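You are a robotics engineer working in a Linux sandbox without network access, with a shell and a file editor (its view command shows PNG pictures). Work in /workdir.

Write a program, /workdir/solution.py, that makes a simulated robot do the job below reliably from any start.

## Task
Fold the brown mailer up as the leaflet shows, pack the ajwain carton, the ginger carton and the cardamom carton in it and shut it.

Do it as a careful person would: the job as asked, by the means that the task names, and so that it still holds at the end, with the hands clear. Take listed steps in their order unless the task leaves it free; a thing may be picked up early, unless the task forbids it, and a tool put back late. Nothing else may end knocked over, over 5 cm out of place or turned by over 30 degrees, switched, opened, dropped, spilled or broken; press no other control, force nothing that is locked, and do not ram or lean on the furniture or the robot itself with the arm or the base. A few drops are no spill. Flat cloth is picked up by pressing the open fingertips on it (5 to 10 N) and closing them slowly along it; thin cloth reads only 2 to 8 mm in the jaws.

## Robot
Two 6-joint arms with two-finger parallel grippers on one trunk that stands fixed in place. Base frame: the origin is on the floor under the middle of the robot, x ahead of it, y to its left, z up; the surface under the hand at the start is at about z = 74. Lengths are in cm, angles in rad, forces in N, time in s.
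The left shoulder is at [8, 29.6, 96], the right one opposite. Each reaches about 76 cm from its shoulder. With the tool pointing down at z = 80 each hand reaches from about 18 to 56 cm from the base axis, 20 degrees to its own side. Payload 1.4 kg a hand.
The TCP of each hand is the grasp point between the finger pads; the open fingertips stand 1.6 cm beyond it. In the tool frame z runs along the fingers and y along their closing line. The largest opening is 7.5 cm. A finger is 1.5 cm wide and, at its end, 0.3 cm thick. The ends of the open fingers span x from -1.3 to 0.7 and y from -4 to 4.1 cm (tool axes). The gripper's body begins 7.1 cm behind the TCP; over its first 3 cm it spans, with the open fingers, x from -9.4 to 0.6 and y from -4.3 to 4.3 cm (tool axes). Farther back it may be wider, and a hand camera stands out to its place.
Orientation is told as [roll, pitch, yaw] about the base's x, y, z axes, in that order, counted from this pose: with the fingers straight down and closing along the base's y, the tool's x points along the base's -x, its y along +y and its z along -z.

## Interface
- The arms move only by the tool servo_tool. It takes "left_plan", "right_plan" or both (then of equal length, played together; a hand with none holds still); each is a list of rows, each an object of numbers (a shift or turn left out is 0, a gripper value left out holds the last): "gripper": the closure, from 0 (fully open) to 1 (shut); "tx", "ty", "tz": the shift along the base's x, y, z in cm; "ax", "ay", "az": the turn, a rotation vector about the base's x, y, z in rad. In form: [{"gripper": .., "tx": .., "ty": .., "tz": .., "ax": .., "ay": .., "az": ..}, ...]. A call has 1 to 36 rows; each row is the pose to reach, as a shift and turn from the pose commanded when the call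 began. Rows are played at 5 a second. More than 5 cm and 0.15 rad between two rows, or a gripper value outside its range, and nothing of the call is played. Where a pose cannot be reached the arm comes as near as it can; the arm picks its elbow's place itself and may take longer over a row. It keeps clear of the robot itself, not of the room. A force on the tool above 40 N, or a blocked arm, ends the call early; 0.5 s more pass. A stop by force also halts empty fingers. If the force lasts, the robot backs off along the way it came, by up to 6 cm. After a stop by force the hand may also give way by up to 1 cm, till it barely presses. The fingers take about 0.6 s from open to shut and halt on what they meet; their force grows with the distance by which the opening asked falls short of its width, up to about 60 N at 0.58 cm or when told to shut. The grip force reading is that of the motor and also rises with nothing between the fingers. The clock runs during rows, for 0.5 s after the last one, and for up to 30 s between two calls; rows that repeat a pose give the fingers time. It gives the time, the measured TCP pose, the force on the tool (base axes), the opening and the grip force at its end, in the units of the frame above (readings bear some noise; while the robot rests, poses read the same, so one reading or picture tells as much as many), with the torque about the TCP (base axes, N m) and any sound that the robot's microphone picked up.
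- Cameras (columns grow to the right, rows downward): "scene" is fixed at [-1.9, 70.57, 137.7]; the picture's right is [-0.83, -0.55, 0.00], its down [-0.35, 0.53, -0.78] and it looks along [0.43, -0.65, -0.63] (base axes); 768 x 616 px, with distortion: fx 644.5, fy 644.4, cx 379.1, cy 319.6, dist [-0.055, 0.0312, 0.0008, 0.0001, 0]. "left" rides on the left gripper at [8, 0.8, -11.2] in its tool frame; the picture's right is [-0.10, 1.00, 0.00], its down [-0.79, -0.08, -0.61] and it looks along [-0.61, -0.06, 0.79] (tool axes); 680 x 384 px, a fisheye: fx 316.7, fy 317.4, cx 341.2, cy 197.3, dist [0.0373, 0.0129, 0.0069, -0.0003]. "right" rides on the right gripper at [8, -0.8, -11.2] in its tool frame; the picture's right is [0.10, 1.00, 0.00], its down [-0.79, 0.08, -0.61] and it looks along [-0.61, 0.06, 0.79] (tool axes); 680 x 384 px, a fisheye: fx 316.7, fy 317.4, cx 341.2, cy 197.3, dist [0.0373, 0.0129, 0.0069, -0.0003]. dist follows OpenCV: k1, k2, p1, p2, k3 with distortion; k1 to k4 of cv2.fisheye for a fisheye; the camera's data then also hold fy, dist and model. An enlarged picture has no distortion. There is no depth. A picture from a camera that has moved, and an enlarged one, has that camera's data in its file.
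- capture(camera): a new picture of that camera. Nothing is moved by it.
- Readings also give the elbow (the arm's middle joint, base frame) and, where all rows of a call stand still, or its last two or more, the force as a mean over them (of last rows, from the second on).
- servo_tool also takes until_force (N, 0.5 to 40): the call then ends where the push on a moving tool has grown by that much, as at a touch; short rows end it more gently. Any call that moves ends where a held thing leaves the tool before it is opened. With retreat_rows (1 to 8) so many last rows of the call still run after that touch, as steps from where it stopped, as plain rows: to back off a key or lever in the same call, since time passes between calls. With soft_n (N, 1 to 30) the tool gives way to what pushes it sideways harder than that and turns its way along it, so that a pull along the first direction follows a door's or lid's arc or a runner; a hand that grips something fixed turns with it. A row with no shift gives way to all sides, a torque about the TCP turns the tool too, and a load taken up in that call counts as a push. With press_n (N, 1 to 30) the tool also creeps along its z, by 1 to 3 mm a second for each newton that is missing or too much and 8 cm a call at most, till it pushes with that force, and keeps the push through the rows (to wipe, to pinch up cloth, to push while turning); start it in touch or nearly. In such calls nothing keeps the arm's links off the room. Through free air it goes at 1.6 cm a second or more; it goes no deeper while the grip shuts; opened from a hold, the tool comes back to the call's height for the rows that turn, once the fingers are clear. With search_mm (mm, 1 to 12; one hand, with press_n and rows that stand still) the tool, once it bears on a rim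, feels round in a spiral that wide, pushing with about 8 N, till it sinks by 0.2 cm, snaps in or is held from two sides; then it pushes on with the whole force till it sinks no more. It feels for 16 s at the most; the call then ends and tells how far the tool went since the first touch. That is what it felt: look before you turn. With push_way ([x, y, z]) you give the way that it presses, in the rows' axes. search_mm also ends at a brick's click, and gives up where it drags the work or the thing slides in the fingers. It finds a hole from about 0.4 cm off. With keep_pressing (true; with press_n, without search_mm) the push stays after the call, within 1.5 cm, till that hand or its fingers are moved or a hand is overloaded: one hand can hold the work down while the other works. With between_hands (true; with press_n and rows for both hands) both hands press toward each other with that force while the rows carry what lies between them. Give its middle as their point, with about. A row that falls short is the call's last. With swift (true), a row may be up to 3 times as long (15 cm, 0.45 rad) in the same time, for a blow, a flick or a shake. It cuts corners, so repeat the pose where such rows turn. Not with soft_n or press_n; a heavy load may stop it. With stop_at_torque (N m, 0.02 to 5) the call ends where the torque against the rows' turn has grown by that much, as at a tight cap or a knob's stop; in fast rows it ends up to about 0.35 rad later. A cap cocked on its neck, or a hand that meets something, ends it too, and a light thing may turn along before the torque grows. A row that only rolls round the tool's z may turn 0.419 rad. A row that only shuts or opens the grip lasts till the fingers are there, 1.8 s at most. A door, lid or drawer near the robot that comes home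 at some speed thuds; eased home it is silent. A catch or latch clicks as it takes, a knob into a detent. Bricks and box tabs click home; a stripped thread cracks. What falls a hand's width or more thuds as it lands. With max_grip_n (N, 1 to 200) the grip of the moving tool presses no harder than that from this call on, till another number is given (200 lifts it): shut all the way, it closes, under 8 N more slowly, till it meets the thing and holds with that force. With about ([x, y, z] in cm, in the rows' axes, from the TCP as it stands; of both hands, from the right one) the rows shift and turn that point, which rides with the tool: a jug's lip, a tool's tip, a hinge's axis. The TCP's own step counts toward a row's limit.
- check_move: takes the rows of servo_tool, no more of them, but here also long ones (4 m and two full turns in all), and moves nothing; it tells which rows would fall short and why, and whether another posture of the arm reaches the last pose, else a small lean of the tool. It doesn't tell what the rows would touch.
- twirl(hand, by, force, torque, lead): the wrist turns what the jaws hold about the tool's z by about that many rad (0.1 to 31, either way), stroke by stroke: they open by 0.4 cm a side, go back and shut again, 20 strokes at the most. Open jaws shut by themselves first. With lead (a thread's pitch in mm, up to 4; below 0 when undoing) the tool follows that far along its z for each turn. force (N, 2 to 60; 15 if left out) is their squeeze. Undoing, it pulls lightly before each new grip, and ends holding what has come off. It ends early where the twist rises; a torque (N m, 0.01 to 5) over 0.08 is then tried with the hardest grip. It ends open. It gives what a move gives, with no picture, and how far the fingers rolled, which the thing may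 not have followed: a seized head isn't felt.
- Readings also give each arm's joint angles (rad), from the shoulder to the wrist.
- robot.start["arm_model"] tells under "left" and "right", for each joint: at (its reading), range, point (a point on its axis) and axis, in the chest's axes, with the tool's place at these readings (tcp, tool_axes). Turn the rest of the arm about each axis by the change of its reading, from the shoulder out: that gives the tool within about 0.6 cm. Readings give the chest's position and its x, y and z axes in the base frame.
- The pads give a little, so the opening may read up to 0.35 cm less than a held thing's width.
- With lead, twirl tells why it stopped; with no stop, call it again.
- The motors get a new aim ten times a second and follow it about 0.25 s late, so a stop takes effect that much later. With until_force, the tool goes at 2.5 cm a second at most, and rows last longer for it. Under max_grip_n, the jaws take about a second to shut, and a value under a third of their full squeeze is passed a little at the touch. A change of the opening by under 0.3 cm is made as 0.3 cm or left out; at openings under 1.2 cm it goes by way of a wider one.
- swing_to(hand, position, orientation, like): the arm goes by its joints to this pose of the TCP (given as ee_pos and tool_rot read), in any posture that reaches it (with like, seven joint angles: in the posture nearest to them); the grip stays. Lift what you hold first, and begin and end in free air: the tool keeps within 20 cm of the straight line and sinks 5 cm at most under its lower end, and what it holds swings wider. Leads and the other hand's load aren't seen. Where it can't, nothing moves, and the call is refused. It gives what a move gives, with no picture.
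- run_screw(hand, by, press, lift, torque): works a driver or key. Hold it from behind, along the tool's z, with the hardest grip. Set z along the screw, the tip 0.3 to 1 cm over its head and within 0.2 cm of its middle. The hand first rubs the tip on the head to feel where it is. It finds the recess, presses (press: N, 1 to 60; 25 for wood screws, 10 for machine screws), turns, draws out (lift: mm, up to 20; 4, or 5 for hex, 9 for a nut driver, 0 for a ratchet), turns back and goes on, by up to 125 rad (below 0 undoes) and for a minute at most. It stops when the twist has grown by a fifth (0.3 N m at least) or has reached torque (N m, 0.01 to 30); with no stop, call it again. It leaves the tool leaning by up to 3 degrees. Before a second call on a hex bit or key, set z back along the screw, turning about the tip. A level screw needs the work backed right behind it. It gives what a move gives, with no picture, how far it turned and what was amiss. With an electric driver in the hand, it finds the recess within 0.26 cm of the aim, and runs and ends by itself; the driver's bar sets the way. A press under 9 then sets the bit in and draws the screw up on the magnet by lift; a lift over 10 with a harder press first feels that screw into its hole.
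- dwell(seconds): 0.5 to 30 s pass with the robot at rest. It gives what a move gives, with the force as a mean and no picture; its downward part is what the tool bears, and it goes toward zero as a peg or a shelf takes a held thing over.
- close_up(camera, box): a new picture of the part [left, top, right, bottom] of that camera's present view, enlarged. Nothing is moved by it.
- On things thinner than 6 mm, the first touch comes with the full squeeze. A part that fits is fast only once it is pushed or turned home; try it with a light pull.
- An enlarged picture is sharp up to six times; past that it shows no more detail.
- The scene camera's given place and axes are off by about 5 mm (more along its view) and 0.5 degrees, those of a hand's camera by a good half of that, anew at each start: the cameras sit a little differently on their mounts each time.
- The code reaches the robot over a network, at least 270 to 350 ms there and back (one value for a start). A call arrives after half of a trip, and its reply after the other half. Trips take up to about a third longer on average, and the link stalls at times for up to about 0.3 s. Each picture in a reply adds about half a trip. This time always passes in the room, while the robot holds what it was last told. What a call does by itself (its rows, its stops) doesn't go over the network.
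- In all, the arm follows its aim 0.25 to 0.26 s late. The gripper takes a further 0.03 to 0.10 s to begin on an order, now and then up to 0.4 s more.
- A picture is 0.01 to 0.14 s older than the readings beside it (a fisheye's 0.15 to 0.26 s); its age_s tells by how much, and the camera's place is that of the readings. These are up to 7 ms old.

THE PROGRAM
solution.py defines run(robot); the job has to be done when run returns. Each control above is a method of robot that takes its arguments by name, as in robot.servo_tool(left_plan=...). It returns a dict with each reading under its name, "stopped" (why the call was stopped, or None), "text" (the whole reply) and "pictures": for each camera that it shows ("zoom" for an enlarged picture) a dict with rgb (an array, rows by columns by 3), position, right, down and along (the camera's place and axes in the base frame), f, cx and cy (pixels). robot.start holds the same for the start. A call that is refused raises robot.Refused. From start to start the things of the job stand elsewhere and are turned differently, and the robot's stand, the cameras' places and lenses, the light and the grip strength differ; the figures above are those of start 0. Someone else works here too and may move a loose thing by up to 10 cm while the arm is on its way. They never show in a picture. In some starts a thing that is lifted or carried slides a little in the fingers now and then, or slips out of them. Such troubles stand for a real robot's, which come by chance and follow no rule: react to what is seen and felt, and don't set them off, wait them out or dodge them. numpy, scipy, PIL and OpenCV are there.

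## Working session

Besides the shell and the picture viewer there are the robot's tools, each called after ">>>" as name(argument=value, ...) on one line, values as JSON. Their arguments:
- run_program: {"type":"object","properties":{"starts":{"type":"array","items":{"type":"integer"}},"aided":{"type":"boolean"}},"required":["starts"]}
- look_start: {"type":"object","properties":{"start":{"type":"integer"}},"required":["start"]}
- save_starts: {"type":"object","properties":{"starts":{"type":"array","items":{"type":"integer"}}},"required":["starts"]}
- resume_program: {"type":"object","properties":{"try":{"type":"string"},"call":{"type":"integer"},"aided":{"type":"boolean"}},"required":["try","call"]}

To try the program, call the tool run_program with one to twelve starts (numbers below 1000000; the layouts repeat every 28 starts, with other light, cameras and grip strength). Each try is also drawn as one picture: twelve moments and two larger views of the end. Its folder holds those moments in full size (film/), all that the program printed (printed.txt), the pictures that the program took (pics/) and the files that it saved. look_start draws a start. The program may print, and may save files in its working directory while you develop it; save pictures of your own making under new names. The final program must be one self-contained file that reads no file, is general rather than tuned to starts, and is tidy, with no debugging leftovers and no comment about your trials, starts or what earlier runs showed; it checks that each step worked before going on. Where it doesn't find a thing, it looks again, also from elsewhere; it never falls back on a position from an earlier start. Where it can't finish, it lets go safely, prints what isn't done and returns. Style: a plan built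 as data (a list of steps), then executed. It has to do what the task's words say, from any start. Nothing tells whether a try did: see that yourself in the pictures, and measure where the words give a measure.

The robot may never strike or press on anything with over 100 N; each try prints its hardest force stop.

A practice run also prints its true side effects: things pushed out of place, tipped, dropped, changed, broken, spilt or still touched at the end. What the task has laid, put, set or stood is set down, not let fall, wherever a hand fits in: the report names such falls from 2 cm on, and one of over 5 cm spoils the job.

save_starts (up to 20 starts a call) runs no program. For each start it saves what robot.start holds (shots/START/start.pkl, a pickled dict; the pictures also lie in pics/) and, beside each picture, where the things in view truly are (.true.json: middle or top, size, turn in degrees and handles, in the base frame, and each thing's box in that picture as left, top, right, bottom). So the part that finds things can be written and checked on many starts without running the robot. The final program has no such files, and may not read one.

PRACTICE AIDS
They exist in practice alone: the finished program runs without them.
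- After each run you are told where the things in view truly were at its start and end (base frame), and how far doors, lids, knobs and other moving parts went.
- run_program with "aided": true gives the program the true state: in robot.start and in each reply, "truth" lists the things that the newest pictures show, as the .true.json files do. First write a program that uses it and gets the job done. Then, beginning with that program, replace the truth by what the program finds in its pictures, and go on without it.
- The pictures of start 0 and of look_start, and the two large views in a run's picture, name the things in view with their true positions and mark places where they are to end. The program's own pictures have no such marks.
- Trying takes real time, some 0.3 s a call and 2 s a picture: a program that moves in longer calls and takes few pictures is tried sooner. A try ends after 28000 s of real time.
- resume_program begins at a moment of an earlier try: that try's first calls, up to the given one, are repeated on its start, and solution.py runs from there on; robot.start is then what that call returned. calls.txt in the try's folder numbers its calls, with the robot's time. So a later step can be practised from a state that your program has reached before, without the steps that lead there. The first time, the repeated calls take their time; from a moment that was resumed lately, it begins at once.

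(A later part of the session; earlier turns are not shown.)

>>> run_program(starts=[200,201,202,203,204,205,206,207,208,209,210,211])

```text
start 200: the program ran to its end; ended at 1283 s after 600 calls; force stops 1, the hardest at 40 N; side effects: none; picture: runs/111_start200/film.png
truly, at the start (base frame, cm): brown mailer middle [45.7, 2.5, 74.1], turned -133.0 degrees; ajwain carton middle [41.1, 31.4, 74.8], turned 73.0 degrees; brown mailer inside top [45.9, 2.3, 74.3], turned -133.0 degrees; ginger carton middle [66.1, 34.0, 74.8], turned -157.0 degrees; cardamom carton middle [33.2, -29.0, 74.8], turned 112.0 degrees; brown mailer right front ear middle [30.8, 0.0, 74.1], turned to -0.0 degrees (shut 90.0, open 0.0); brown mailer right wall top middle [33.7, -10.3, 74.1], turned to 0.0 degrees (shut 90.0, open 0.0); brown mailer right inner wall middle [31.1, -13.1, 74.1], turned to 0.0 degrees (shut 90.0, open 0.0); brown mailer right outer wall middle [36.5, -7.4, 74.1], turned to -0.0 degrees (shut 90.0, open 0.0); brown mailer front wall middle [38.9, 8.9, 74.1], turned to 0.0 degrees (shut 90.0, open 0.0); brown mailer right back ear middle [44.2, -12.5, 74.1], turned to 0.0 degrees (shut 90.0, open 0.0); brown mailer back wall middle [52.5, -3.8, 74.1], turned to -0.0 degrees (shut 90.0, open 0.0); brown mailer right lid wing middle [51.3, -18.4, 74.1], turned to 0.0 degrees (shut 90.0, open 0.0); brown mailer left front ear middle [47.1, 17.6, 74.1], turned to -0.0 degrees (shut 90.0, open 0.0); brown mailer left outer wall middle [54.9, 12.4, 74.1], turned to -0.0 degrees (shut 90.0, open 0.0); brown mailer lid middle [59.2, -10.0, 74.1], turned to -0.0 degrees (shut 90.0, open 0.0)
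truly, at the end (base frame, cm): brown mailer tuck flap middle [35.0, 29.2, 89.3], turned to 57.3 degrees (shut 90.0, open 0.0); brown mailer lid middle [41.5, 27.3, 85.6], turned to 41.5 degrees (shut 90.0, open 0.0); brown mailer right lid wing middle [37.2, 19.4, 83.8], turned to 89.0 degrees (shut 90.0, open 0.0); brown mailer right wall top middle [36.8, 18.7, 81.4], turned to 90.5 degrees (shut 90.0, open 0.0); brown mailer left lid wing middle [42.0, 36.2, 83.8], turned to 89.6 degrees (shut 90.0, open 0.0); brown mailer back wall middle [44.9, 26.3, 77.8], turned to 89.1 degrees (shut 90.0, open 0.0); brown mailer right outer wall middle [36.7, 18.4, 77.8], turned to 89.7 degrees (shut 90.0, open 0.0); brown mailer left wall top middle [42.1, 37.0, 81.5], turned to 77.5 degrees (shut 90.0, open 0.0); brown mailer front wall middle [34.0, 29.5, 77.8], turned to 89.4 degrees (shut 90.0, open 0.0); brown mailer left inner wall middle [42.0, 36.7, 78.0], turned to 101.8 degrees (shut 90.0, open 0.0); brown mailer left outer wall middle [42.2, 37.3, 77.8], turned to 89.7 degrees (shut 90.0, open 0.0)
truly, parts that move: brown mailer right front ear turns from 90 (shut) to 0 (open) degrees: -0 at the start, -56.1 to 162.4 on the way, 89.5 at the end; brown mailer right wall top turns from 90 (shut) to 0 (open) degrees: 0 at the start, 0 to 99.4 on the way, 90.5 at the end; brown mailer right inner wall turns from 90 (shut) to 0 (open) degrees: 0 at the start, 0 to 109.9 on the way, 89.8 at the end; brown mailer right outer wall turns from 90 (shut) to 0 (open) degrees: -0 at the start, -0 to 90.4 on the way, 89.7 at the end; brown mailer front wall turns from 90 (shut) to 0 (open) degrees: 0 at the start, 0 to 154.5 on the way, 89.4 at the end; brown mailer right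 back ear turns from 90 (shut) to 0 (open) degrees: 0 at the start, -73.6 to 155.1 on the way, 89.5 at the end; brown mailer back wall turns from 90 (shut) to 0 (open) degrees: -0 at the start, -0 to 159.8 on the way, 89.1 at the end; brown mailer right lid wing turns from 90 (shut) to 0 (open) degrees: 0 at the start, 0 to 154.1 on the way, 89 at the end
Stopped, because the right hand cannot reach [17. 29. 86.]. Not done: shut the lid

start 201: the program ran to its end; ended at 1242 s after 557 calls; force stops 0; side effects: none; picture: runs/111_start201/film.png
truly, at the start (base frame, cm): brown mailer middle [40.6, 1.7, 74.1], turned -111.0 degrees; ajwain carton middle [35.4, 27.9, 74.8], turned 58.0 degrees; brown mailer inside top [41.0, 1.5, 74.3], turned -111.0 degrees; ginger carton middle [48.5, 36.1, 74.8], turned 94.0 degrees; cardamom carton middle [43.6, -29.1, 74.8], turned -123.0 degrees; brown mailer right front ear middle [27.7, -6.2, 74.1], turned to -0.0 degrees (shut 90.0, open 0.0); brown mailer left front ear middle [36.5, 16.2, 74.1], turned to -0.0 degrees (shut 90.0, open 0.0); brown mailer right outer wall middle [35.7, -10.9, 74.1], turned to -0.0 degrees (shut 90.0, open 0.0); brown mailer right wall top middle [34.2, -14.6, 74.1], turned to 0.0 degrees (shut 90.0, open 0.0); brown mailer front wall middle [32.0, 5.1, 74.1], turned to -0.0 degrees (shut 90.0, open 0.0); brown mailer right inner wall middle [32.8, -18.3, 74.1], turned to 0.0 degrees (shut 90.0, open 0.0); brown mailer left wall top middle [47.0, 18.0, 74.1], turned to 0.0 degrees (shut 90.0, open 0.0); brown mailer left inner wall middle [48.4, 21.6, 74.1], turned to 0.0 degrees (shut 90.0, open 0.0); brown mailer left outer wall middle [45.5, 14.3, 74.1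], turned to -0.0 degrees (shut 90.0, open 0.0); brown mailer right back ear middle [44.8, -12.8, 74.1], turned to 0.0 degrees (shut 90.0, open 0.0); brown mailer back wall middle [49.3, -1.7, 74.1], turned to -0.0 degrees (shut 90.0, open 0.0)
truly, at the end (base frame, cm): brown mailer right wall top middle [39.9, -10.3, 81.5], turned to 90.1 degrees (shut 90.0, open 0.0); brown mailer left wall top middle [40.8, 8.7, 81.4], turned to 91.1 degrees (shut 90.0, open 0.0); brown mailer right outer wall middle [39.8, -10.6, 77.8], turned to 89.6 degrees (shut 90.0, open 0.0); brown mailer right lid wing middle [40.1, -9.4, 78.5], turned to 91.3 degrees (shut 90.0, open 0.0); brown mailer right inner wall middle [39.9, -9.9, 77.9], turned to 89.3 degrees (shut 90.0, open 0.0); brown mailer left outer wall middle [40.8, 9.0, 77.8], turned to 89.6 degrees (shut 90.0, open 0.0); brown mailer left lid wing middle [41.0, 7.9, 78.5], turned to 89.3 degrees (shut 90.0, open 0.0); brown mailer left inner wall middle [40.8, 8.3, 77.8], turned to 88.4 degrees (shut 90.0, open 0.0); brown mailer lid middle [40.4, -0.8, 81.2], turned to 91.5 degrees (shut 90.0, open 0.0); brown mailer back wall middle [45.9, -1.1, 77.8], turned to 90.9 degrees (shut 90.0, open 0.0); brown mailer tuck flap middle [34.9, -0.5, 77.7], turned to 88.1 degrees (shut 90.0, open 0.0); brown mailer front wall middle [34.6, -0.5, 77.8], turned to 89.4 degrees (shut 90.0, open 0.0)
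truly, parts that move: brown mailer right front ear turns from 90 (shut) to 0 (open) degrees: -0 at the start, -45.2 to 160 on the way, 89.5 at the end; brown mailer left front ear turns from 90 (shut) to 0 (open) degrees: -0 at the start, -45.2 to 154 on the way, 89.5 at the end; brown mailer right outer wall turns from 90 (shut) to 0 (open) degrees: -0 at the start, -0 to 90.3 on the way, 89.6 at the end; brown mailer right wall top turns from 90 (shut) to 0 (open) degrees: 0 at the start, 0 to 99.4 on the way, 90.1 at the end; brown mailer front wall turns from 90 (shut) to 0 (open) degrees: -0 at the start, -0 to 151.4 on the way, 89.4 at the end; brown mailer right inner wall turns from 90 (shut) to 0 (open) degrees: 0 at the start, 0 to 110.1 on the way, 89.3 at the end; brown mailer left wall top turns from 90 (shut) to 0 (open) degrees: 0 at the start, 0 to 99.5 on the way, 91.1 at the end; brown mailer left inner wall turns from 90 (shut) to 0 (open) degrees: 0 at the start, 0 to 109.6 on the way, 88.4 at the end
The mailer is folded, packed and shut.

start 202: the program ran to its end; ended at 1293 s after 581 calls; force stops 0; side effects: none; picture: runs/111_start202/film.png
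truly, at the start (base frame, cm): brown mailer middle [27.5, -6.8, 74.1], turned -103.0 degrees; ajwain carton middle [28.9, 32.4, 74.8], turned -86.0 degrees; brown mailer inside top [27.9, -6.9, 74.3], turned -103.0 degrees; ginger carton middle [57.2, 11.3, 74.8], turned -139.0 degrees; cardamom carton middle [25.6, -42.3, 74.8], turned -148.0 degrees; brown mailer right back ear middle [33.8, -20.5, 74.1], turned to 0.0 degrees (shut 90.0, open 0.0); brown mailer right lid wing middle [43.0, -22.0, 74.1], turned to 0.0 degrees (shut 90.0, open 0.0); brown mailer right outer wall middle [24.6, -20.0, 74.1], turned to -0.0 degrees (shut 90.0, open 0.0); brown mailer left wall top middle [31.3, 10.3, 74.1], turned to 0.0 degrees (shut 90.0, open 0.0); brown mailer left inner wall middle [32.2, 14.1, 74.1], turned to 0.0 degrees (shut 90.0, open 0.0); brown mailer right wall top middle [23.7, -23.9, 74.1], turned to 0.0 degrees (shut 90.0, open 0.0); brown mailer left outer wall middle [30.5, 6.4, 74.1], turned to -0.0 degrees (shut 90.0, open 0.0); brown mailer back wall middle [36.6, -8.8, 74.1], turned to -0.0 degrees (shut 90.0, open 0.0); brown mailer right inner wall middle [22.8, -27.7, 74.1], turned to 0.0 degrees (shut 90.0, open 0.0); brown mailer lid middle [45.5, -10.8, 74.1], turned to -0.0 degrees (shut 90.0, open 0.0); brown mailer left front ear middle [21.2, 6.9, 74.1], turned to -0.0 degrees (shut 90.0, open 0.0)
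truly, at the end (base frame, cm): brown mailer right wall top middle [40.3, -9.8, 81.4], turned to 91.3 degrees (shut 90.0, open 0.0); brown mailer left wall top middle [41.1, 9.2, 81.4], turned to 91.1 degrees (shut 90.0, open 0.0); brown mailer right outer wall middle [40.3, -10.2, 77.8], turned to 89.6 degrees (shut 90.0, open 0.0); brown mailer right lid wing middle [40.6, -9.0, 78.5], turned to 91.3 degrees (shut 90.0, open 0.0); brown mailer right inner wall middle [40.3, -9.5, 77.8], turned to 88.2 degrees (shut 90.0, open 0.0); brown mailer left outer wall middle [41.1, 9.5, 77.8], turned to 89.6 degrees (shut 90.0, open 0.0); brown mailer left lid wing middle [41.2, 8.4, 78.5], turned to 90.0 degrees (shut 90.0, open 0.0); brown mailer left inner wall middle [41.0, 8.8, 77.8], turned to 88.3 degrees (shut 90.0, open 0.0); brown mailer lid middle [40.7, -0.3, 81.2], turned to 91.5 degrees (shut 90.0, open 0.0); brown mailer back wall middle [46.3, -0.5, 77.8], turned to 90.9 degrees (shut 90.0, open 0.0); brown mailer front wall middle [35.0, -0.1, 77.8], turned to 89.4 degrees (shut 90.0, open 0.0); leaflet middle [77.3, -15.9, 87.3], turned -94.0 degrees
truly, parts that move: brown mailer right back ear turns from 90 (shut) to 0 (open) degrees: 0 at the start, -62.3 to 157 on the way, 89.5 at the end; brown mailer right lid wing turns from 90 (shut) to 0 (open) degrees: 0 at the start, 0 to 153 on the way, 91.3 at the end; brown mailer right outer wall turns from 90 (shut) to 0 (open) degrees: -0 at the start, -0 to 90.4 on the way, 89.6 at the end; brown mailer left wall top turns from 90 (shut) to 0 (open) degrees: 0 at the start, 0 to 99.6 on the way, 91.1 at the end; brown mailer left inner wall turns from 90 (shut) to 0 (open) degrees: 0 at the start,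 0 to 111 on the way, 88.3 at the end; brown mailer right wall top turns from 90 (shut) to 0 (open) degrees: 0 at the start, 0 to 99.3 on the way, 91.3 at the end; brown mailer left outer wall turns from 90 (shut) to 0 (open) degrees: -0 at the start, -0 to 90.3 on the way, 89.6 at the end; brown mailer back wall turns from 90 (shut) to 0 (open) degrees: -0 at the start, -0 to 156.4 on the way, 90.9 at the end
The mailer is folded, packed and shut.

start 203: the program ran to its end; ended at 1305 s after 623 calls; force stops 0; side effects: none; picture: runs/111_start203/film.png
truly, at the start (base frame, cm): brown mailer middle [31.0, -8.3, 74.1], turned -69.0 degrees; ajwain carton middle [25.1, 23.6, 74.8], turned -93.0 degrees; brown mailer inside top [31.4, -8.1, 74.3], turned -69.0 degrees; ginger carton middle [47.1, 31.1, 74.8], turned -130.0 degrees; cardamom carton middle [24.6, -34.7, 74.8], turned -76.0 degrees; brown mailer right outer wall middle [35.9, -20.8, 74.1], turned to -0.0 degrees (shut 90.0, open 0.0); brown mailer right back ear middle [43.9, -16.1, 74.1], turned to 0.0 degrees (shut 90.0, open 0.0); brown mailer right wall top middle [37.4, -24.6, 74.1], turned to 0.0 degrees (shut 90.0, open 0.0); brown mailer right front ear middle [26.8, -22.8, 74.1], turned to -0.0 degrees (shut 90.0, open 0.0); brown mailer right inner wall middle [38.8, -28.2, 74.1], turned to 0.0 degrees (shut 90.0, open 0.0); brown mailer back wall middle [39.7, -4.9, 74.1], turned to -0.0 degrees (shut 90.0, open 0.0); brown mailer front wall middle [22.4, -11.6, 74.1], turned to -0.0 degrees (shut 90.0, open 0.0); brown mailer left wall top middle [24.7, 8.0, 74.1], turned to 0.0 degrees (shut 90.0, open 0.0); brown mailer right lid wing middle [52.3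, -12.2, 74.1], turned to 0.0 degrees (shut 90.0, open 0.0); brown mailer left inner wall middle [23.2, 11.7, 74.1], turned to 0.0 degrees (shut 90.0, open 0.0); brown mailer left outer wall middle [26.1, 4.3, 74.1], turned to -0.0 degrees (shut 90.0, open 0.0)
truly, at the end (base frame, cm): brown mailer right wall top middle [40.3, -10.2, 81.4], turned to 90.8 degrees (shut 90.0, open 0.0); brown mailer left wall top middle [41.2, 8.9, 81.5], turned to 90.1 degrees (shut 90.0, open 0.0); brown mailer right outer wall middle [40.3, -10.5, 77.8], turned to 89.6 degrees (shut 90.0, open 0.0); brown mailer right lid wing middle [40.5, -9.3, 78.5], turned to 91.0 degrees (shut 90.0, open 0.0); brown mailer right inner wall middle [40.3, -9.8, 77.8], turned to 88.6 degrees (shut 90.0, open 0.0); brown mailer left outer wall middle [41.2, 9.2, 77.8], turned to 89.6 degrees (shut 90.0, open 0.0); brown mailer left lid wing middle [41.3, 8.0, 78.5], turned to 89.9 degrees (shut 90.0, open 0.0); brown mailer left inner wall middle [41.2, 8.5, 77.9], turned to 89.3 degrees (shut 90.0, open 0.0); brown mailer lid middle [40.8, -0.6, 81.2], turned to 91.5 degrees (shut 90.0, open 0.0); brown mailer back wall middle [46.3, -0.9, 77.8], turned to 90.9 degrees (shut 90.0, open 0.0); brown mailer front wall middle [35.0, -0.4, 77.8], turned to 89.4 degrees (shut 90.0, open 0.0); leaflet middle [76.9, -13.6, 87.3], turned -87.0 degrees
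truly, parts that move: brown mailer right outer wall turns from 90 (shut) to 0 (open) degrees: -0 at the start, -0 to 90.3 on the way, 89.6 at the end; brown mailer right back ear turns from 90 (shut) to 0 (open) degrees: 0 at the start, -66.8 to 155.4 on the way, 89.5 at the end; brown mailer right wall top turns from 90 (shut) to 0 (open) degrees: 0 at the start, 0 to 99.1 on the way, 90.8 at the end; brown mailer right front ear turns from 90 (shut) to 0 (open) degrees: -0 at the start, -63 to 160.9 on the way, 89.5 at the end; brown mailer right inner wall turns from 90 (shut) to 0 (open) degrees: 0 at the start, 0 to 111.6 on the way, 88.6 at the end; brown mailer back wall turns from 90 (shut) to 0 (open) degrees: -0 at the start, -0 to 157.8 on the way, 90.9 at the end; brown mailer front wall turns from 90 (shut) to 0 (open) degrees: -0 at the start, -0 to 156.6 on the way, 89.4 at the end; brown mailer left wall top turns from 90 (shut) to 0 (open) degrees: 0 at the start, 0 to 99.5 on the way, 90.1 at the end
The mailer is folded, packed and shut.

start 204: the program ran to its end; ended at 1267 s after 585 calls; force stops 0; side effects: none; picture: runs/111_start204/film.png
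truly, at the start (base frame, cm): brown mailer middle [43.4, 8.6, 74.1], turned -155.0 degrees; ajwain carton middle [39.2, 32.3, 74.8], turned -171.0 degrees; brown mailer inside top [43.5, 8.2, 74.3], turned -155.0 degrees; ginger carton middle [27.1, 25.6, 74.8], turned -125.0 degrees; cardamom carton middle [46.1, -36.9, 74.8], turned -54.0 degrees; brown mailer right inner wall middle [23.9, -0.3, 74.1], turned to 0.0 degrees (shut 90.0, open 0.0); brown mailer right wall top middle [27.5, 1.3, 74.1], turned to 0.0 degrees (shut 90.0, open 0.0); brown mailer right outer wall middle [31.1, 3.0, 74.1], turned to -0.0 degrees (shut 90.0, open 0.0); brown mailer right back ear middle [36.3, -4.7, 74.1], turned to 0.0 degrees (shut 90.0, open 0.0); brown mailer front wall middle [39.5, 17.0, 74.1], turned to 0.0 degrees (shut 90.0, open 0.0); brown mailer right lid wing middle [40.7, -12.9, 74.1], turned to 0.0 degrees (shut 90.0, open 0.0); brown mailer right front ear middle [28.6, 11.9, 74.1], turned to -0.0 degrees (shut 90.0, open 0.0); brown mailer back wall middle [47.3, 0.1, 74.1], turned to -0.0 degrees (shut 90.0, open 0.0); brown mailer left front ear middle [50.5, 21.9, 74.1], turned to -0.0 degrees (shut 90.0, open 0.0); brown mailer lid middle [51.1, -8.2, 74.1], turned to -0.0 degrees (shut 90.0, open 0.0); brown mailer left outer wall middle [55.6, 14.2, 74.1], turned to -0.0 degrees (shut 90.0, open 0.0)
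truly, at the end (base frame, cm): brown mailer right wall top middle [40.4, -9.9, 81.4], turned to 90.5 degrees (shut 90.0, open 0.0); brown mailer left wall top middle [41.2, 9.1, 81.4], turned to 92.6 degrees (shut 90.0, open 0.0); brown mailer right outer wall middle [40.3, -10.2, 77.8], turned to 89.6 degrees (shut 90.0, open 0.0); brown mailer right lid wing middle [40.6, -9.1, 78.5], turned to 90.4 degrees (shut 90.0, open 0.0); brown mailer right inner wall middle [40.4, -9.5, 77.9], turned to 89.0 degrees (shut 90.0, open 0.0); brown mailer left outer wall middle [41.2, 9.4, 77.8], turned to 89.6 degrees (shut 90.0, open 0.0); brown mailer left lid wing middle [41.4, 8.3, 78.5], turned to 89.4 degrees (shut 90.0, open 0.0); brown mailer left inner wall middle [41.2, 8.7, 77.8], turned to 86.9 degrees (shut 90.0, open 0.0); brown mailer lid middle [40.8, -0.4, 81.2], turned to 91.5 degrees (shut 90.0, open 0.0); brown mailer back wall middle [46.4, -0.7, 77.8], turned to 90.9 degrees (shut 90.0, open 0.0); brown mailer tuck flap middle [35.4, -0.1, 77.7], turned to 88.2 degrees (shut 90.0, open 0.0); brown mailer front wall middle [35.1, -0.1, 77.8], turned to 89.4 degrees (shut 90.0, open 0.0)
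truly, parts that move: brown mailer right inner wall turns from 90 (shut) to 0 (open) degrees: 0 at the start, 0 to 110.6 on the way, 89 at the end; brown mailer right wall top turns from 90 (shut) to 0 (open) degrees: 0 at the start, 0 to 98.9 on the way, 90.5 at the end; brown mailer right outer wall turns from 90 (shut) to 0 (open) degrees: -0 at the start, -0 to 90.3 on the way, 89.6 at the end; brown mailer right back ear turns from 90 (shut) to 0 (open) degrees: 0 at the start, -68.8 to 154.7 on the way, 89.5 at the end; brown mailer front wall turns from 90 (shut) to 0 (open) degrees: 0 at the start, 0 to 151.5 on the way, 89.4 at the end; brown mailer right lid wing turns from 90 (shut) to 0 (open) degrees: 0 at the start, -0.1 to 151.7 on the way, 90.4 at the end; brown mailer right front ear turns from 90 (shut) to 0 (open) degrees: -0 at the start, -45.6 to 159.1 on the way, 89.5 at the end; brown mailer back wall turns from 90 (shut) to 0 (open) degrees: -0 at the start, -0 to 158.4 on the way, 90.9 at the end
The mailer is folded, packed and shut.

start 205: the program ran to its end; ended at 1302 s after 605 calls; force stops 0; side effects: none; picture: runs/111_start205/film.png
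truly, at the start (base frame, cm): brown mailer middle [47.6, 14.9, 74.1], turned -170.0 degrees; ajwain carton middle [34.2, 37.9, 74.8], turned -82.0 degrees; brown mailer inside top [47.6, 14.6, 74.3], turned -170.0 degrees; ginger carton middle [52.0, 39.7, 74.8], turned 172.0 degrees; cardamom carton middle [52.2, -26.4, 74.8], turned 143.0 degrees; brown mailer right back ear middle [37.3, 3.9, 74.1], turned to 0.0 degrees (shut 90.0, open 0.0); brown mailer right front ear middle [34.2, 21.9, 74.1], turned to -0.0 degrees (shut 90.0, open 0.0); brown mailer right lid wing middle [39.5, -5.1, 74.1], turned to 0.0 degrees (shut 90.0, open 0.0); brown mailer right inner wall middle [26.5, 11.3, 74.1], turned to 0.0 degrees (shut 90.0, open 0.0); brown mailer right wall top middle [30.4, 12.0, 74.1], turned to 0.0 degrees (shut 90.0, open 0.0); brown mailer right outer wall middle [34.3, 12.6, 74.1], turned to -0.0 degrees (shut 90.0, open 0.0); brown mailer front wall middle [46.0, 24.1, 74.1], turned to 0.0 degrees (shut 90.0, open 0.0); brown mailer back wall middle [49.2, 5.8, 74.1], turned to -0.0 degrees (shut 90.0, open 0.0); brown mailer lid middle [50.7, -3.2, 74.1], turned to -0.0 degrees (shut 90.0, open 0.0); brown mailer tuck flap middle [52.2, -11.9, 74.1], turned to -0.0 degrees (shut 90.0, open 0.0); brown mailer left front ear middle [57.9, 26.0, 74.1], turned to -0.0 degrees (shut 90.0, open 0.0)
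truly, at the end (base frame, cm): brown mailer right wall top middle [40.0, -9.8, 81.4], turned to 90.8 degrees (shut 90.0, open 0.0); brown mailer left wall top middle [40.5, 9.2, 81.4], turned to 91.0 degrees (shut 90.0, open 0.0); brown mailer right outer wall middle [40.0, -10.2, 77.8], turned to 89.6 degrees (shut 90.0, open 0.0); brown mailer right lid wing middle [40.2, -9.1, 78.6], turned to 89.2 degrees (shut 90.0, open 0.0); brown mailer left outer wall middle [40.5, 9.5, 77.8], turned to 89.6 degrees (shut 90.0, open 0.0); brown mailer right inner wall middle [40.0, -9.4, 77.8], turned to 88.7 degrees (shut 90.0, open 0.0); brown mailer left lid wing middle [40.7, 8.3, 78.6], turned to 90.9 degrees (shut 90.0, open 0.0); brown mailer left inner wall middle [40.5, 8.8, 77.8], turned to 88.5 degrees (shut 90.0, open 0.0); brown mailer lid middle [40.3, -0.3, 81.3], turned to 90.6 degrees (shut 90.0, open 0.0); brown mailer back wall middle [45.8, -0.5, 77.8], turned to 90.9 degrees (shut 90.0, open 0.0); brown mailer front wall middle [34.6, -0.1, 77.8], turned to 89.4 degrees (shut 90.0, open 0.0)
truly, parts that move: brown mailer right back ear turns from 90 (shut) to 0 (open) degrees: 0 at the start, -56.4 to 156.8 on the way, 89.5 at the end; brown mailer right front ear turns from 90 (shut) to 0 (open) degrees: -0 at the start, -32.8 to 156.8 on the way, 89.5 at the end; brown mailer right lid wing turns from 90 (shut) to 0 (open) degrees: 0 at the start, 0 to 150 on the way, 89.2 at the end; brown mailer right inner wall turns from 90 (shut) to 0 (open) degrees: 0 at the start, 0 to 111.1 on the way, 88.7 at the end; brown mailer right wall top turns from 90 (shut) to 0 (open) degrees: 0 at the start, 0 to 98.6 on the way, 90.8 at the end; brown mailer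 right outer wall turns from 90 (shut) to 0 (open) degrees: -0 at the start, -0 to 90.4 on the way, 89.6 at the end; brown mailer front wall turns from 90 (shut) to 0 (open) degrees: 0 at the start, 0 to 148.3 on the way, 89.4 at the end; brown mailer back wall turns from 90 (shut) to 0 (open) degrees: -0 at the start, -0 to 154.5 on the way, 90.9 at the end
The mailer is folded, packed and shut.

start 206: the program ran to its end; ended at 1324 s after 599 calls; force stops 0; side effects: none; picture: runs/111_start206/film.png
truly, at the start (base frame, cm): brown mailer middle [39.7, -3.9, 74.1], turned -90.0 degrees; ajwain carton middle [54.0, 22.6, 74.8], turned 70.0 degrees; brown mailer inside top [40.1, -3.9, 74.3], turned -90.0 degrees; ginger carton middle [53.2, 43.0, 74.8], turned -74.0 degrees; cardamom carton middle [31.2, -36.4, 74.8], turned -90.0 degrees; brown mailer front wall middle [30.4, -3.9, 74.1], turned to -0.0 degrees (shut 90.0, open 0.0); brown mailer right front ear middle [30.6, -15.9, 74.1], turned to -0.0 degrees (shut 90.0, open 0.0); brown mailer right outer wall middle [39.8, -17.4, 74.1], turned to -0.0 degrees (shut 90.0, open 0.0); brown mailer left inner wall middle [39.6, 17.5, 74.1], turned to 0.0 degrees (shut 90.0, open 0.0); brown mailer left wall top middle [39.6, 13.6, 74.1], turned to 0.0 degrees (shut 90.0, open 0.0); brown mailer right wall top middle [39.8, -21.4, 74.1], turned to 0.0 degrees (shut 90.0, open 0.0); brown mailer left front ear middle [30.4, 8.1, 74.1], turned to -0.0 degrees (shut 90.0, open 0.0); brown mailer left outer wall middle [39.6, 9.6, 74.1], turned to -0.0 degrees (shut 90.0, open 0.0); brown mailer back wall middle [49.0, -3.8, 74.1], turned to -0.0 degrees (shut 90.0, open 0.0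); brown mailer right inner wall middle [39.8, -25.3, 74.1], turned to 0.0 degrees (shut 90.0, open 0.0); brown mailer right back ear middle [48.9, -15.8, 74.1], turned to 0.0 degrees (shut 90.0, open 0.0)
truly, at the end (base frame, cm): brown mailer left wall top middle [40.2, 9.4, 81.4], turned to 91.3 degrees (shut 90.0, open 0.0); brown mailer right wall top middle [39.4, -9.6, 81.4], turned to 92.7 degrees (shut 90.0, open 0.0); brown mailer left outer wall middle [40.2, 9.8, 77.8], turned to 89.6 degrees (shut 90.0, open 0.0); brown mailer right outer wall middle [39.4, -9.9, 77.8], turned to 89.6 degrees (shut 90.0, open 0.0); brown mailer left lid wing middle [40.4, 8.6, 78.5], turned to 90.4 degrees (shut 90.0, open 0.0); brown mailer right lid wing middle [39.6, -8.7, 78.5], turned to 91.2 degrees (shut 90.0, open 0.0); brown mailer left inner wall middle [40.2, 9.0, 77.8], turned to 88.1 degrees (shut 90.0, open 0.0); brown mailer right inner wall middle [39.4, -9.2, 77.8], turned to 86.7 degrees (shut 90.0, open 0.0); brown mailer lid middle [39.8, -0.1, 81.2], turned to 91.5 degrees (shut 90.0, open 0.0); brown mailer back wall middle [45.4, -0.3, 77.8], turned to 90.9 degrees (shut 90.0, open 0.0); brown mailer front wall middle [34.1, 0.2, 77.8], turned to 89.4 degrees (shut 90.0, open 0.0)
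truly, parts that move: brown mailer front wall turns from 90 (shut) to 0 (open) degrees: -0 at the start, -0 to 153.6 on the way, 89.4 at the end; brown mailer right front ear turns from 90 (shut) to 0 (open) degrees: -0 at the start, -53.1 to 159.9 on the way, 89.6 at the end; brown mailer right outer wall turns from 90 (shut) to 0 (open) degrees: -0 at the start, -0 to 90.4 on the way, 89.6 at the end; brown mailer left inner wall turns from 90 (shut) to 0 (open) degrees: 0 at the start, 0 to 109.5 on the way, 88.1 at the end; brown mailer left wall top turns from 90 (shut) to 0 (open) degrees: 0 at the start, 0 to 99.5 on the way, 91.3 at the end; brown mailer right wall top turns from 90 (shut) to 0 (open) degrees: 0 at the start, 0 to 99.4 on the way, 92.7 at the end; brown mailer left front ear turns from 90 (shut) to 0 (open) degrees: -0 at the start, -53.1 to 156.2 on the way, 89.5 at the end; brown mailer left outer wall turns from 90 (shut) to 0 (open) degrees: -0 at the start, -0 to 90.3 on the way, 89.6 at the end
The mailer is folded, packed and shut.

start 207: the program ran to its end; ended at 1245 s after 567 calls; force stops 0; side effects: none; picture: runs/111_start207/film.png
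truly, at the start (base frame, cm): brown mailer middle [36.9, 6.4, 74.1], turned -65.0 degrees; ajwain carton middle [42.5, 42.5, 74.8], turned -5.0 degrees; brown mailer inside top [37.3, 6.5, 74.3], turned -65.0 degrees; ginger carton middle [40.3, 32.7, 74.8], turned -4.0 degrees; cardamom carton middle [37.3, -37.2, 74.8], turned 104.0 degrees; brown mailer left outer wall middle [31.3, 18.6, 74.1], turned to -0.0 degrees (shut 90.0, open 0.0); brown mailer left wall top middle [29.7, 22.3, 74.1], turned to 0.0 degrees (shut 90.0, open 0.0); brown mailer front wall middle [28.5, 2.5, 74.1], turned to 0.0 degrees (shut 90.0, open 0.0); brown mailer left back ear middle [40.3, 21.1, 74.1], turned to 0.0 degrees (shut 90.0, open 0.0); brown mailer left inner wall middle [28.0, 25.8, 74.1], turned to 0.0 degrees (shut 90.0, open 0.0); brown mailer right front ear middle [33.6, -8.4, 74.1], turned to -0.0 degrees (shut 90.0, open 0.0); brown mailer left front ear middle [23.6, 13.5, 74.1], turned to -0.0 degrees (shut 90.0, open 0.0); brown mailer right outer wall middle [42.5, -5.9, 74.1], turned to -0.0 degrees (shut 90.0, open 0.0); brown mailer back wall middle [45.4, 10.2, 74.1], turned to -0.0 degrees (shut 90.0, open 0.0); brown mailer left lid wing middle [48.9, 24.4, 74.1], turned to 0.0 degrees (shut 90.0, open 0.0); brown mailer right wall top middle [44.2, -9.5, 74.1], turned to 0.0 degrees (shut 90.0, open 0.0)
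truly, at the end (base frame, cm): brown mailer right wall top middle [41.2, -9.7, 81.4], turned to 90.6 degrees (shut 90.0, open 0.0); brown mailer left wall top middle [40.4, 9.3, 81.4], turned to 92.5 degrees (shut 90.0, open 0.0); brown mailer right outer wall middle [41.2, -10.0, 77.8], turned to 89.6 degrees (shut 90.0, open 0.0); brown mailer right lid wing middle [41.4, -8.9, 78.5], turned to 90.2 degrees (shut 90.0, open 0.0); brown mailer right inner wall middle [41.2, -9.3, 77.9], turned to 88.9 degrees (shut 90.0, open 0.0); brown mailer left outer wall middle [40.4, 9.7, 77.8], turned to 89.6 degrees (shut 90.0, open 0.0); brown mailer left lid wing middle [40.6, 8.5, 78.5], turned to 90.3 degrees (shut 90.0, open 0.0); brown mailer left inner wall middle [40.4, 8.9, 77.8], turned to 86.9 degrees (shut 90.0, open 0.0); brown mailer lid middle [40.8, -0.2, 81.2], turned to 91.4 degrees (shut 90.0, open 0.0); brown mailer front wall middle [35.1, -0.4, 77.8], turned to 89.4 degrees (shut 90.0, open 0.0); brown mailer back wall middle [46.4, 0.0, 77.8], turned to 91.0 degrees (shut 90.0, open 0.0)
truly, parts that move: brown mailer left outer wall turns from 90 (shut) to 0 (open) degrees: -0 at the start, -0 to 90.3 on the way, 89.6 at the end; brown mailer left wall top turns from 90 (shut) to 0 (open) degrees: 0 at the start, 0 to 98.6 on the way, 92.5 at the end; brown mailer front wall turns from 90 (shut) to 0 (open) degrees: 0 at the start, 0 to 151.1 on the way, 89.4 at the end; brown mailer left back ear turns from 90 (shut) to 0 (open) degrees: 0 at the start, -70.4 to 151.2 on the way, 89.5 at the end; brown mailer left inner wall turns from 90 (shut) to 0 (open) degrees: 0 at the start, 0 to 110 on the way, 86.9 at the end; brown mailer right front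 ear turns from 90 (shut) to 0 (open) degrees: -0 at the start, -44.2 to 157.6 on the way, 89.5 at the end; brown mailer left front ear turns from 90 (shut) to 0 (open) degrees: -0 at the start, -44.2 to 154.2 on the way, 89.5 at the end; brown mailer right outer wall turns from 90 (shut) to 0 (open) degrees: -0 at the start, -0 to 90.4 on the way, 89.6 at the end
The mailer is folded, packed and shut.

start 208: the program ran to its end; ended at 1240 s after 565 calls; force stops 0; side effects: none; picture: runs/111_start208/film.png
truly, at the start (base frame, cm): brown mailer middle [35.5, -16.6, 74.1], turned -45.0 degrees; ajwain carton middle [37.2, 27.9, 74.8], turned 44.0 degrees; brown mailer inside top [35.8, -16.3, 74.3], turned -45.0 degrees; ginger carton middle [51.1, 22.9, 74.8], turned -146.0 degrees; cardamom carton middle [37.5, -42.8, 74.8], turned 104.0 degrees; brown mailer front wall middle [28.9, -23.1, 74.1], turned to 0.0 degrees (shut 90.0, open 0.0); brown mailer right front ear middle [37.5, -31.6, 74.1], turned to -0.0 degrees (shut 90.0, open 0.0); brown mailer right outer wall middle [45.0, -26.2, 74.1], turned to -0.0 degrees (shut 90.0, open 0.0); brown mailer left front ear middle [20.5, -14.5, 74.1], turned to -0.0 degrees (shut 90.0, open 0.0); brown mailer left back ear middle [33.5, -1.6, 74.1], turned to 0.0 degrees (shut 90.0, open 0.0); brown mailer left inner wall middle [20.4, -1.4, 74.1], turned to 0.0 degrees (shut 90.0, open 0.0); brown mailer left wall top middle [23.2, -4.2, 74.1], turned to 0.0 degrees (shut 90.0, open 0.0); brown mailer left outer wall middle [26.0, -7.0, 74.1], turned to -0.0 degrees (shut 90.0, open 0.0); brown mailer right wall top middle [47.8, -29.0, 74.1], turned to 0.0 degrees (shut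 90.0, open 0.0); brown mailer back wall middle [42.1, -10.0, 74.1], turned to -0.0 degrees (shut 90.0, open 0.0); brown mailer left lid wing middle [40.5, 4.5, 74.1], turned to 0.0 degrees (shut 90.0, open 0.0)
truly, at the end (base frame, cm): brown mailer right wall top middle [41.5, -10.3, 81.4], turned to 93.8 degrees (shut 90.0, open 0.0); brown mailer left wall top middle [42.1, 8.8, 81.5], turned to 90.2 degrees (shut 90.0, open 0.0); brown mailer right outer wall middle [41.5, -10.6, 77.8], turned to 89.6 degrees (shut 90.0, open 0.0); brown mailer left outer wall middle [42.1, 9.1, 77.8], turned to 89.6 degrees (shut 90.0, open 0.0); brown mailer right lid wing middle [41.7, -9.5, 78.5], turned to 89.2 degrees (shut 90.0, open 0.0); brown mailer left lid wing middle [42.3, 8.0, 78.5], turned to 89.2 degrees (shut 90.0, open 0.0); brown mailer right inner wall middle [41.5, -9.9, 77.8], turned to 85.6 degrees (shut 90.0, open 0.0); brown mailer left inner wall middle [42.1, 8.4, 77.9], turned to 89.2 degrees (shut 90.0, open 0.0); brown mailer lid middle [41.8, -0.7, 81.2], turned to 91.4 degrees (shut 90.0, open 0.0); brown mailer back wall middle [47.4, -0.9, 77.8], turned to 91.0 degrees (shut 90.0, open 0.0); brown mailer tuck flap middle [36.4, -0.6, 77.7], turned to 88.2 degrees (shut 90.0, open 0.0); brown mailer front wall middle [36.1, -0.6, 77.8], turned to 89.4 degrees (shut 90.0, open 0.0)
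truly, parts that move: brown mailer front wall turns from 90 (shut) to 0 (open) degrees: 0 at the start, 0 to 152.6 on the way, 89.4 at the end; brown mailer right front ear turns from 90 (shut) to 0 (open) degrees: -0 at the start, -49.4 to 158.3 on the way, 89.5 at the end; brown mailer right outer wall turns from 90 (shut) to 0 (open) degrees: -0 at the start, -0 to 90.4 on the way, 89.6 at the end; brown mailer left front ear turns from 90 (shut) to 0 (open) degrees: -0 at the start, -49.4 to 152.5 on the way, 89.5 at the end; brown mailer left back ear turns from 90 (shut) to 0 (open) degrees: 0 at the start, -51.5 to 156.1 on the way, 89.5 at the end; brown mailer left inner wall turns from 90 (shut) to 0 (open) degrees: 0 at the start, 0 to 111.3 on the way, 89.2 at the end; brown mailer left wall top turns from 90 (shut) to 0 (open) degrees: 0 at the start, 0 to 98.3 on the way, 90.2 at the end; brown mailer left outer wall turns from 90 (shut) to 0 (open) degrees: -0 at the start, -0 to 90.3 on the way, 89.6 at the end
The mailer is folded, packed and shut.

start 209: the program ran to its end; ended at 534 s after 295 calls; force stops 0; side effects: none; picture: runs/111_start209/film.png
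truly, at the start (base frame, cm): brown mailer middle [36.2, 8.0, 74.1], turned 134.0 degrees; ajwain carton middle [34.5, 38.3, 74.8], turned -171.0 degrees; brown mailer inside top [36.0, 7.7, 74.3], turned 134.0 degrees; ginger carton middle [49.6, 32.3, 74.8], turned -144.0 degrees; cardamom carton middle [47.7, -33.5, 74.8], turned 0.0 degrees; brown mailer lid middle [23.1, -4.9, 74.1], turned to -0.0 degrees (shut 90.0, open 0.0); brown mailer back wall middle [29.6, 1.5, 74.1], turned to -0.0 degrees (shut 90.0, open 0.0); brown mailer left lid wing middle [31.1, -13.0, 74.1], turned to 0.0 degrees (shut 90.0, open 0.0); brown mailer left back ear middle [38.1, -7.0, 74.1], turned to 0.0 degrees (shut 90.0, open 0.0); brown mailer tuck flap middle [16.8, -11.0, 74.1], turned to -0.0 degrees (shut 90.0, open 0.0); brown mailer right lid wing middle [15.1, 3.3, 74.1], turned to 0.0 degrees (shut 90.0, open 0.0); brown mailer right back ear middle [21.3, 10.2, 74.1], turned to -0.0 degrees (shut 90.0, open 0.0); brown mailer left outer wall middle [45.7, -1.6, 74.1], turned to -0.0 degrees (shut 90.0, open 0.0); brown mailer right front ear middle [34.4, 23.0, 74.1], turned to -0.0 degrees (shut 90.0, open 0.0); brown mailer right wall top middle [24.0, 20.5, 74.1], turned to 0.0 degrees (shut 90.0, open 0.0); brown mailer right outer wall middle [26.8, 17.7, 74.1], turned to -0.0 degrees (shut 90.0, open 0.0)
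truly, at the end (base frame, cm): brown mailer middle [41.1, 7.1, 74.2], turned -165.0 degrees; ajwain carton middle [39.8, 45.7, 74.8], turned -180.0 degrees; brown mailer inside top [41.2, 6.7, 74.3], turned -165.0 degrees; ginger carton middle [53.9, 45.7, 74.8], turned -179.0 degrees; cardamom carton middle [40.4, -45.8, 74.8], turned 0.0 degrees; brown mailer tuck flap middle [48.0, -19.3, 74.2], turned to 0.0 degrees (shut 90.0, open 0.0); brown mailer front wall middle [38.8, 16.1, 74.2], turned to 0.0 degrees (shut 90.0, open 0.0); brown mailer left front ear middle [50.5, 19.0, 74.2], turned to 0.0 degrees (shut 90.0, open 0.0); brown mailer right lid wing middle [34.7, -13.6, 74.2], turned to 0.1 degrees (shut 90.0, open 0.0); brown mailer lid middle [45.8, -10.8, 74.2], turned to 0.0 degrees (shut 90.0, open 0.0); brown mailer left outer wall middle [54.2, 10.5, 74.2], turned to 0.0 degrees (shut 90.0, open 0.0); brown mailer right front ear middle [27.2, 12.9, 74.2], turned to 0.0 degrees (shut 90.0, open 0.0); brown mailer left wall top middle [58.1, 11.5, 74.2], turned to -0.0 degrees (shut 90.0, open 0.0); brown mailer right back ear middle [31.8, -4.8, 74.2], turned to 0.1 degrees (shut 90.0, open 0.0); brown mailer left lid wing middle [56.8, -7.9, 74.2], turned to 0.1 degrees (shut 90.0, open 0.0); brown mailer back wall middle [43.5, -1.9, 74.2], turned to -0.0 degrees (shut 90.0, open 0.0)
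truly, parts that move: brown mailer lid turns from 90 (shut) to 0 (open) degrees: -0 at the start, -0 to -0 on the way, 0 at the end; brown mailer back wall turns from 90 (shut) to 0 (open) degrees: -0 at the start, -0 to -0 on the way, -0 at the end; brown mailer left lid wing turns from 90 (shut) to 0 (open) degrees: 0 at the start, 0 to 0.1 on the way, 0.1 at the end; brown mailer left back ear turns from 90 (shut) to 0 (open) degrees: 0 at the start, 0 to 0 on the way, 0 at the end; brown mailer tuck flap turns from 90 (shut) to 0 (open) degrees: -0 at the start, -0 to -0 on the way, 0 at the end; brown mailer right lid wing turns from 90 (shut) to 0 (open) degrees: 0 at the start, 0 to 0.1 on the way, 0.1 at the end; brown mailer right back ear turns from 90 (shut) to 0 (open) degrees: -0 at the start, -0 to 0.1 on the way, 0.1 at the end; brown mailer left outer wall turns from 90 (shut) to 0 (open) degrees: -0 at the start, -0 to -0 on the way, 0 at the end
Stopped, because the blank does not slide to its place. Not done: lay the blank across the table; lift the edge of the front wall; lift the edge of the tuck flap; raise the back wall; raise the front wall; turn the box to face the robot; fold in the left front ear; fold in the left back ear; fold in the right front ear; fold in the right back ear; lift the edge of the left side; lift the edge of the right side; set the back wall upright; roll and lock the left side; roll and lock the right side; pack the ajwain carton; pack the ginger carton; make room for the third carton; pack the cardamom carton; keep the ajwain carton off the right wall; keep the ginger carton off the left wall; fold the left lid wing; fold the right lid wing; fold the tuck flap; shut the lid

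start 210: the program ran to its end; ended at 1299 s after 591 calls; force stops 0; side effects: none; picture: runs/111_start210/film.png
truly, at the start (base frame, cm): brown mailer middle [36.5, -8.1, 74.1], turned -61.0 degrees; ajwain carton middle [32.1, 26.6, 74.8], turned 167.0 degrees; brown mailer inside top [36.9, -7.9, 74.3], turned -61.0 degrees; ginger carton middle [57.3, 28.3, 74.8], turned -66.0 degrees; cardamom carton middle [42.1, -36.9, 74.8], turned 128.0 degrees; brown mailer left wall top middle [28.0, 7.2, 74.1], turned to 0.0 degrees (shut 90.0, open 0.0); brown mailer left inner wall middle [26.1, 10.6, 74.1], turned to 0.0 degrees (shut 90.0, open 0.0); brown mailer left outer wall middle [30.0, 3.7, 74.1], turned to -0.0 degrees (shut 90.0, open 0.0); brown mailer left back ear middle [38.7, 6.8, 74.1], turned to 0.0 degrees (shut 90.0, open 0.0); brown mailer front wall middle [28.4, -12.6, 74.1], turned to 0.0 degrees (shut 90.0, open 0.0); brown mailer left front ear middle [22.7, -2.0, 74.1], turned to -0.0 degrees (shut 90.0, open 0.0); brown mailer left lid wing middle [47.1, 10.8, 74.1], turned to 0.0 degrees (shut 90.0, open 0.0); brown mailer back wall middle [44.7, -3.6, 74.1], turned to -0.0 degrees (shut 90.0, open 0.0); brown mailer right front ear middle [34.3, -23.1, 74.1], turned to -0.0 degrees (shut 90.0, open 0.0); brown mailer lid middle [52.7, 0.8, 74.1], turned to -0.0 degrees (shut 90.0, open 0.0); brown mailer right outer wall middle [43.1, -19.9, 74.1], turned to -0.0 degrees (shut 90.0, open 0.0)
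truly, at the end (base frame, cm): brown mailer left wall top middle [39.3, 9.6, 81.4], turned to 90.6 degrees (shut 90.0, open 0.0); brown mailer right wall top middle [39.3, -9.5, 81.4], turned to 90.9 degrees (shut 90.0, open 0.0); brown mailer left outer wall middle [39.3, 9.9, 77.8], turned to 89.6 degrees (shut 90.0, open 0.0); brown mailer left lid wing middle [39.5, 8.7, 78.5], turned to 91.5 degrees (shut 90.0, open 0.0); brown mailer left inner wall middle [39.3, 9.2, 77.8], turned to 88.8 degrees (shut 90.0, open 0.0); brown mailer right outer wall middle [39.3, -9.8, 77.8], turned to 89.6 degrees (shut 90.0, open 0.0); brown mailer right lid wing middle [39.5, -8.6, 78.5], turned to 90.7 degrees (shut 90.0, open 0.0); brown mailer right inner wall middle [39.3, -9.1, 77.8], turned to 88.6 degrees (shut 90.0, open 0.0); brown mailer lid middle [39.4, 0.1, 81.2], turned to 91.5 degrees (shut 90.0, open 0.0); brown mailer back wall middle [44.9, 0.1, 77.8], turned to 90.9 degrees (shut 90.0, open 0.0); brown mailer tuck flap middle [33.9, 0.1, 77.7], turned to 88.1 degrees (shut 90.0, open 0.0); brown mailer front wall middle [33.6, 0.1, 77.8], turned to 89.4 degrees (shut 90.0, open 0.0)
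truly, parts that move: brown mailer left wall top turns from 90 (shut) to 0 (open) degrees: 0 at the start, 0 to 99.6 on the way, 90.6 at the end; brown mailer left inner wall turns from 90 (shut) to 0 (open) degrees: 0 at the start, 0 to 110.4 on the way, 88.8 at the end; brown mailer left outer wall turns from 90 (shut) to 0 (open) degrees: -0 at the start, -0 to 90.3 on the way, 89.6 at the end; brown mailer left back ear turns from 90 (shut) to 0 (open) degrees: 0 at the start, -68.2 to 153 on the way, 89.5 at the end; brown mailer front wall turns from 90 (shut) to 0 (open) degrees: 0 at the start, 0 to 154.2 on the way, 89.4 at the end; brown mailer left front ear turns from 90 (shut) to 0 (open) degrees: -0 at the start, -54.9 to 154.1 on the way, 89.5 at the end; brown mailer left lid wing turns from 90 (shut) to 0 (open) degrees: 0 at the start, -5.1 to 153.5 on the way, 91.5 at the end; brown mailer back wall turns from 90 (shut) to 0 (open) degrees: -0 at the start, -0 to 158.3 on the way, 90.9 at the end
The mailer is folded, packed and shut.

start 211: the program ran to its end; ended at 1201 s after 533 calls; force stops 0; side effects: none; picture: runs/111_start211/film.png
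truly, at the start (base frame, cm): brown mailer middle [43.4, 12.4, 74.1], turned 48.0 degrees; ajwain carton middle [32.1, 44.7, 74.8], turned -98.0 degrees; brown mailer inside top [43.1, 12.7, 74.3], turned 48.0 degrees; ginger carton middle [41.9, 47.8, 74.8], turned -37.0 degrees; cardamom carton middle [44.5, -16.1, 74.8], turned -113.0 degrees; brown mailer left inner wall middle [29.0, -3.5, 74.1], turned to 0.0 degrees (shut 90.0, open 0.0); brown mailer left wall top middle [31.6, -0.6, 74.1], turned to 0.0 degrees (shut 90.0, open 0.0); brown mailer left outer wall middle [34.3, 2.4, 74.1], turned to -0.0 degrees (shut 90.0, open 0.0); brown mailer left back ear middle [28.5, 9.6, 74.1], turned to 0.0 degrees (shut 90.0, open 0.0); brown mailer left front ear middle [42.1, -2.7, 74.1], turned to -0.0 degrees (shut 90.0, open 0.0); brown mailer tuck flap middle [23.2, 30.7, 74.1], turned to -0.0 degrees (shut 90.0, open 0.0); brown mailer lid middle [29.7, 24.8, 74.1], turned to -0.0 degrees (shut 90.0, open 0.0); brown mailer right lid wing middle [37.4, 33.2, 74.1], turned to 0.0 degrees (shut 90.0, open 0.0); brown mailer left lid wing middle [22.1, 16.3, 74.1], turned to 0.0 degrees (shut 90.0, open 0.0); brown mailer back wall middle [36.4, 18.6, 74.1], turned to -0.0 degrees (shut 90.0, open 0.0); brown mailer right back ear middle [44.6, 27.5, 74.1], turned to 0.0 degrees (shut 90.0, open 0.0)
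truly, at the end (base frame, cm): brown mailer right wall top middle [40.9, -9.8, 81.5], turned to 90.2 degrees (shut 90.0, open 0.0); brown mailer left wall top middle [41.0, 9.2, 81.4], turned to 92.8 degrees (shut 90.0, open 0.0); brown mailer right outer wall middle [40.9, -10.2, 77.8], turned to 89.6 degrees (shut 90.0, open 0.0); brown mailer right lid wing middle [41.1, -9.0, 78.5], turned to 90.5 degrees (shut 90.0, open 0.0); brown mailer right inner wall middle [40.9, -9.5, 77.9], turned to 89.2 degrees (shut 90.0, open 0.0); brown mailer left outer wall middle [41.0, 9.5, 77.8], turned to 89.6 degrees (shut 90.0, open 0.0); brown mailer left lid wing middle [41.2, 8.3, 78.5], turned to 91.0 degrees (shut 90.0, open 0.0); brown mailer left inner wall middle [41.0, 8.8, 77.8], turned to 86.7 degrees (shut 90.0, open 0.0); brown mailer lid middle [41.0, -0.3, 81.2], turned to 91.5 degrees (shut 90.0, open 0.0); brown mailer back wall middle [46.6, -0.3, 77.8], turned to 91.0 degrees (shut 90.0, open 0.0); brown mailer front wall middle [35.3, -0.3, 77.8], turned to 89.4 degrees (shut 90.0, open 0.0); leaflet middle [83.7, 13.8, 87.3], turned -96.0 degrees
truly, parts that move: brown mailer left inner wall turns from 90 (shut) to 0 (open) degrees: 0 at the start, -0.1 to 110.6 on the way, 86.7 at the end; brown mailer left wall top turns from 90 (shut) to 0 (open) degrees: 0 at the start, -0.1 to 98.9 on the way, 92.8 at the end; brown mailer left outer wall turns from 90 (shut) to 0 (open) degrees: -0 at the start, -0 to 90.3 on the way, 89.6 at the end; brown mailer left back ear turns from 90 (shut) to 0 (open) degrees: 0 at the start, -72.8 to 151.9 on the way, 89.5 at the end; brown mailer left front ear turns from 90 (shut) to 0 (open) degrees: -0 at the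 start, -34.9 to 150.5 on the way, 89.5 at the end; brown mailer tuck flap turns from 90 (shut) to 0 (open) degrees: -0 at the start, -0 to 125 on the way, 88.2 at the end; brown mailer lid turns from 90 (shut) to 0 (open) degrees: -0 at the start, -35.2 to 91.5 on the way, 91.5 at the end; brown mailer right lid wing turns from 90 (shut) to 0 (open) degrees: 0 at the start, -5.5 to 151.8 on the way, 90.5 at the end
The mailer is folded, packed and shut.
```

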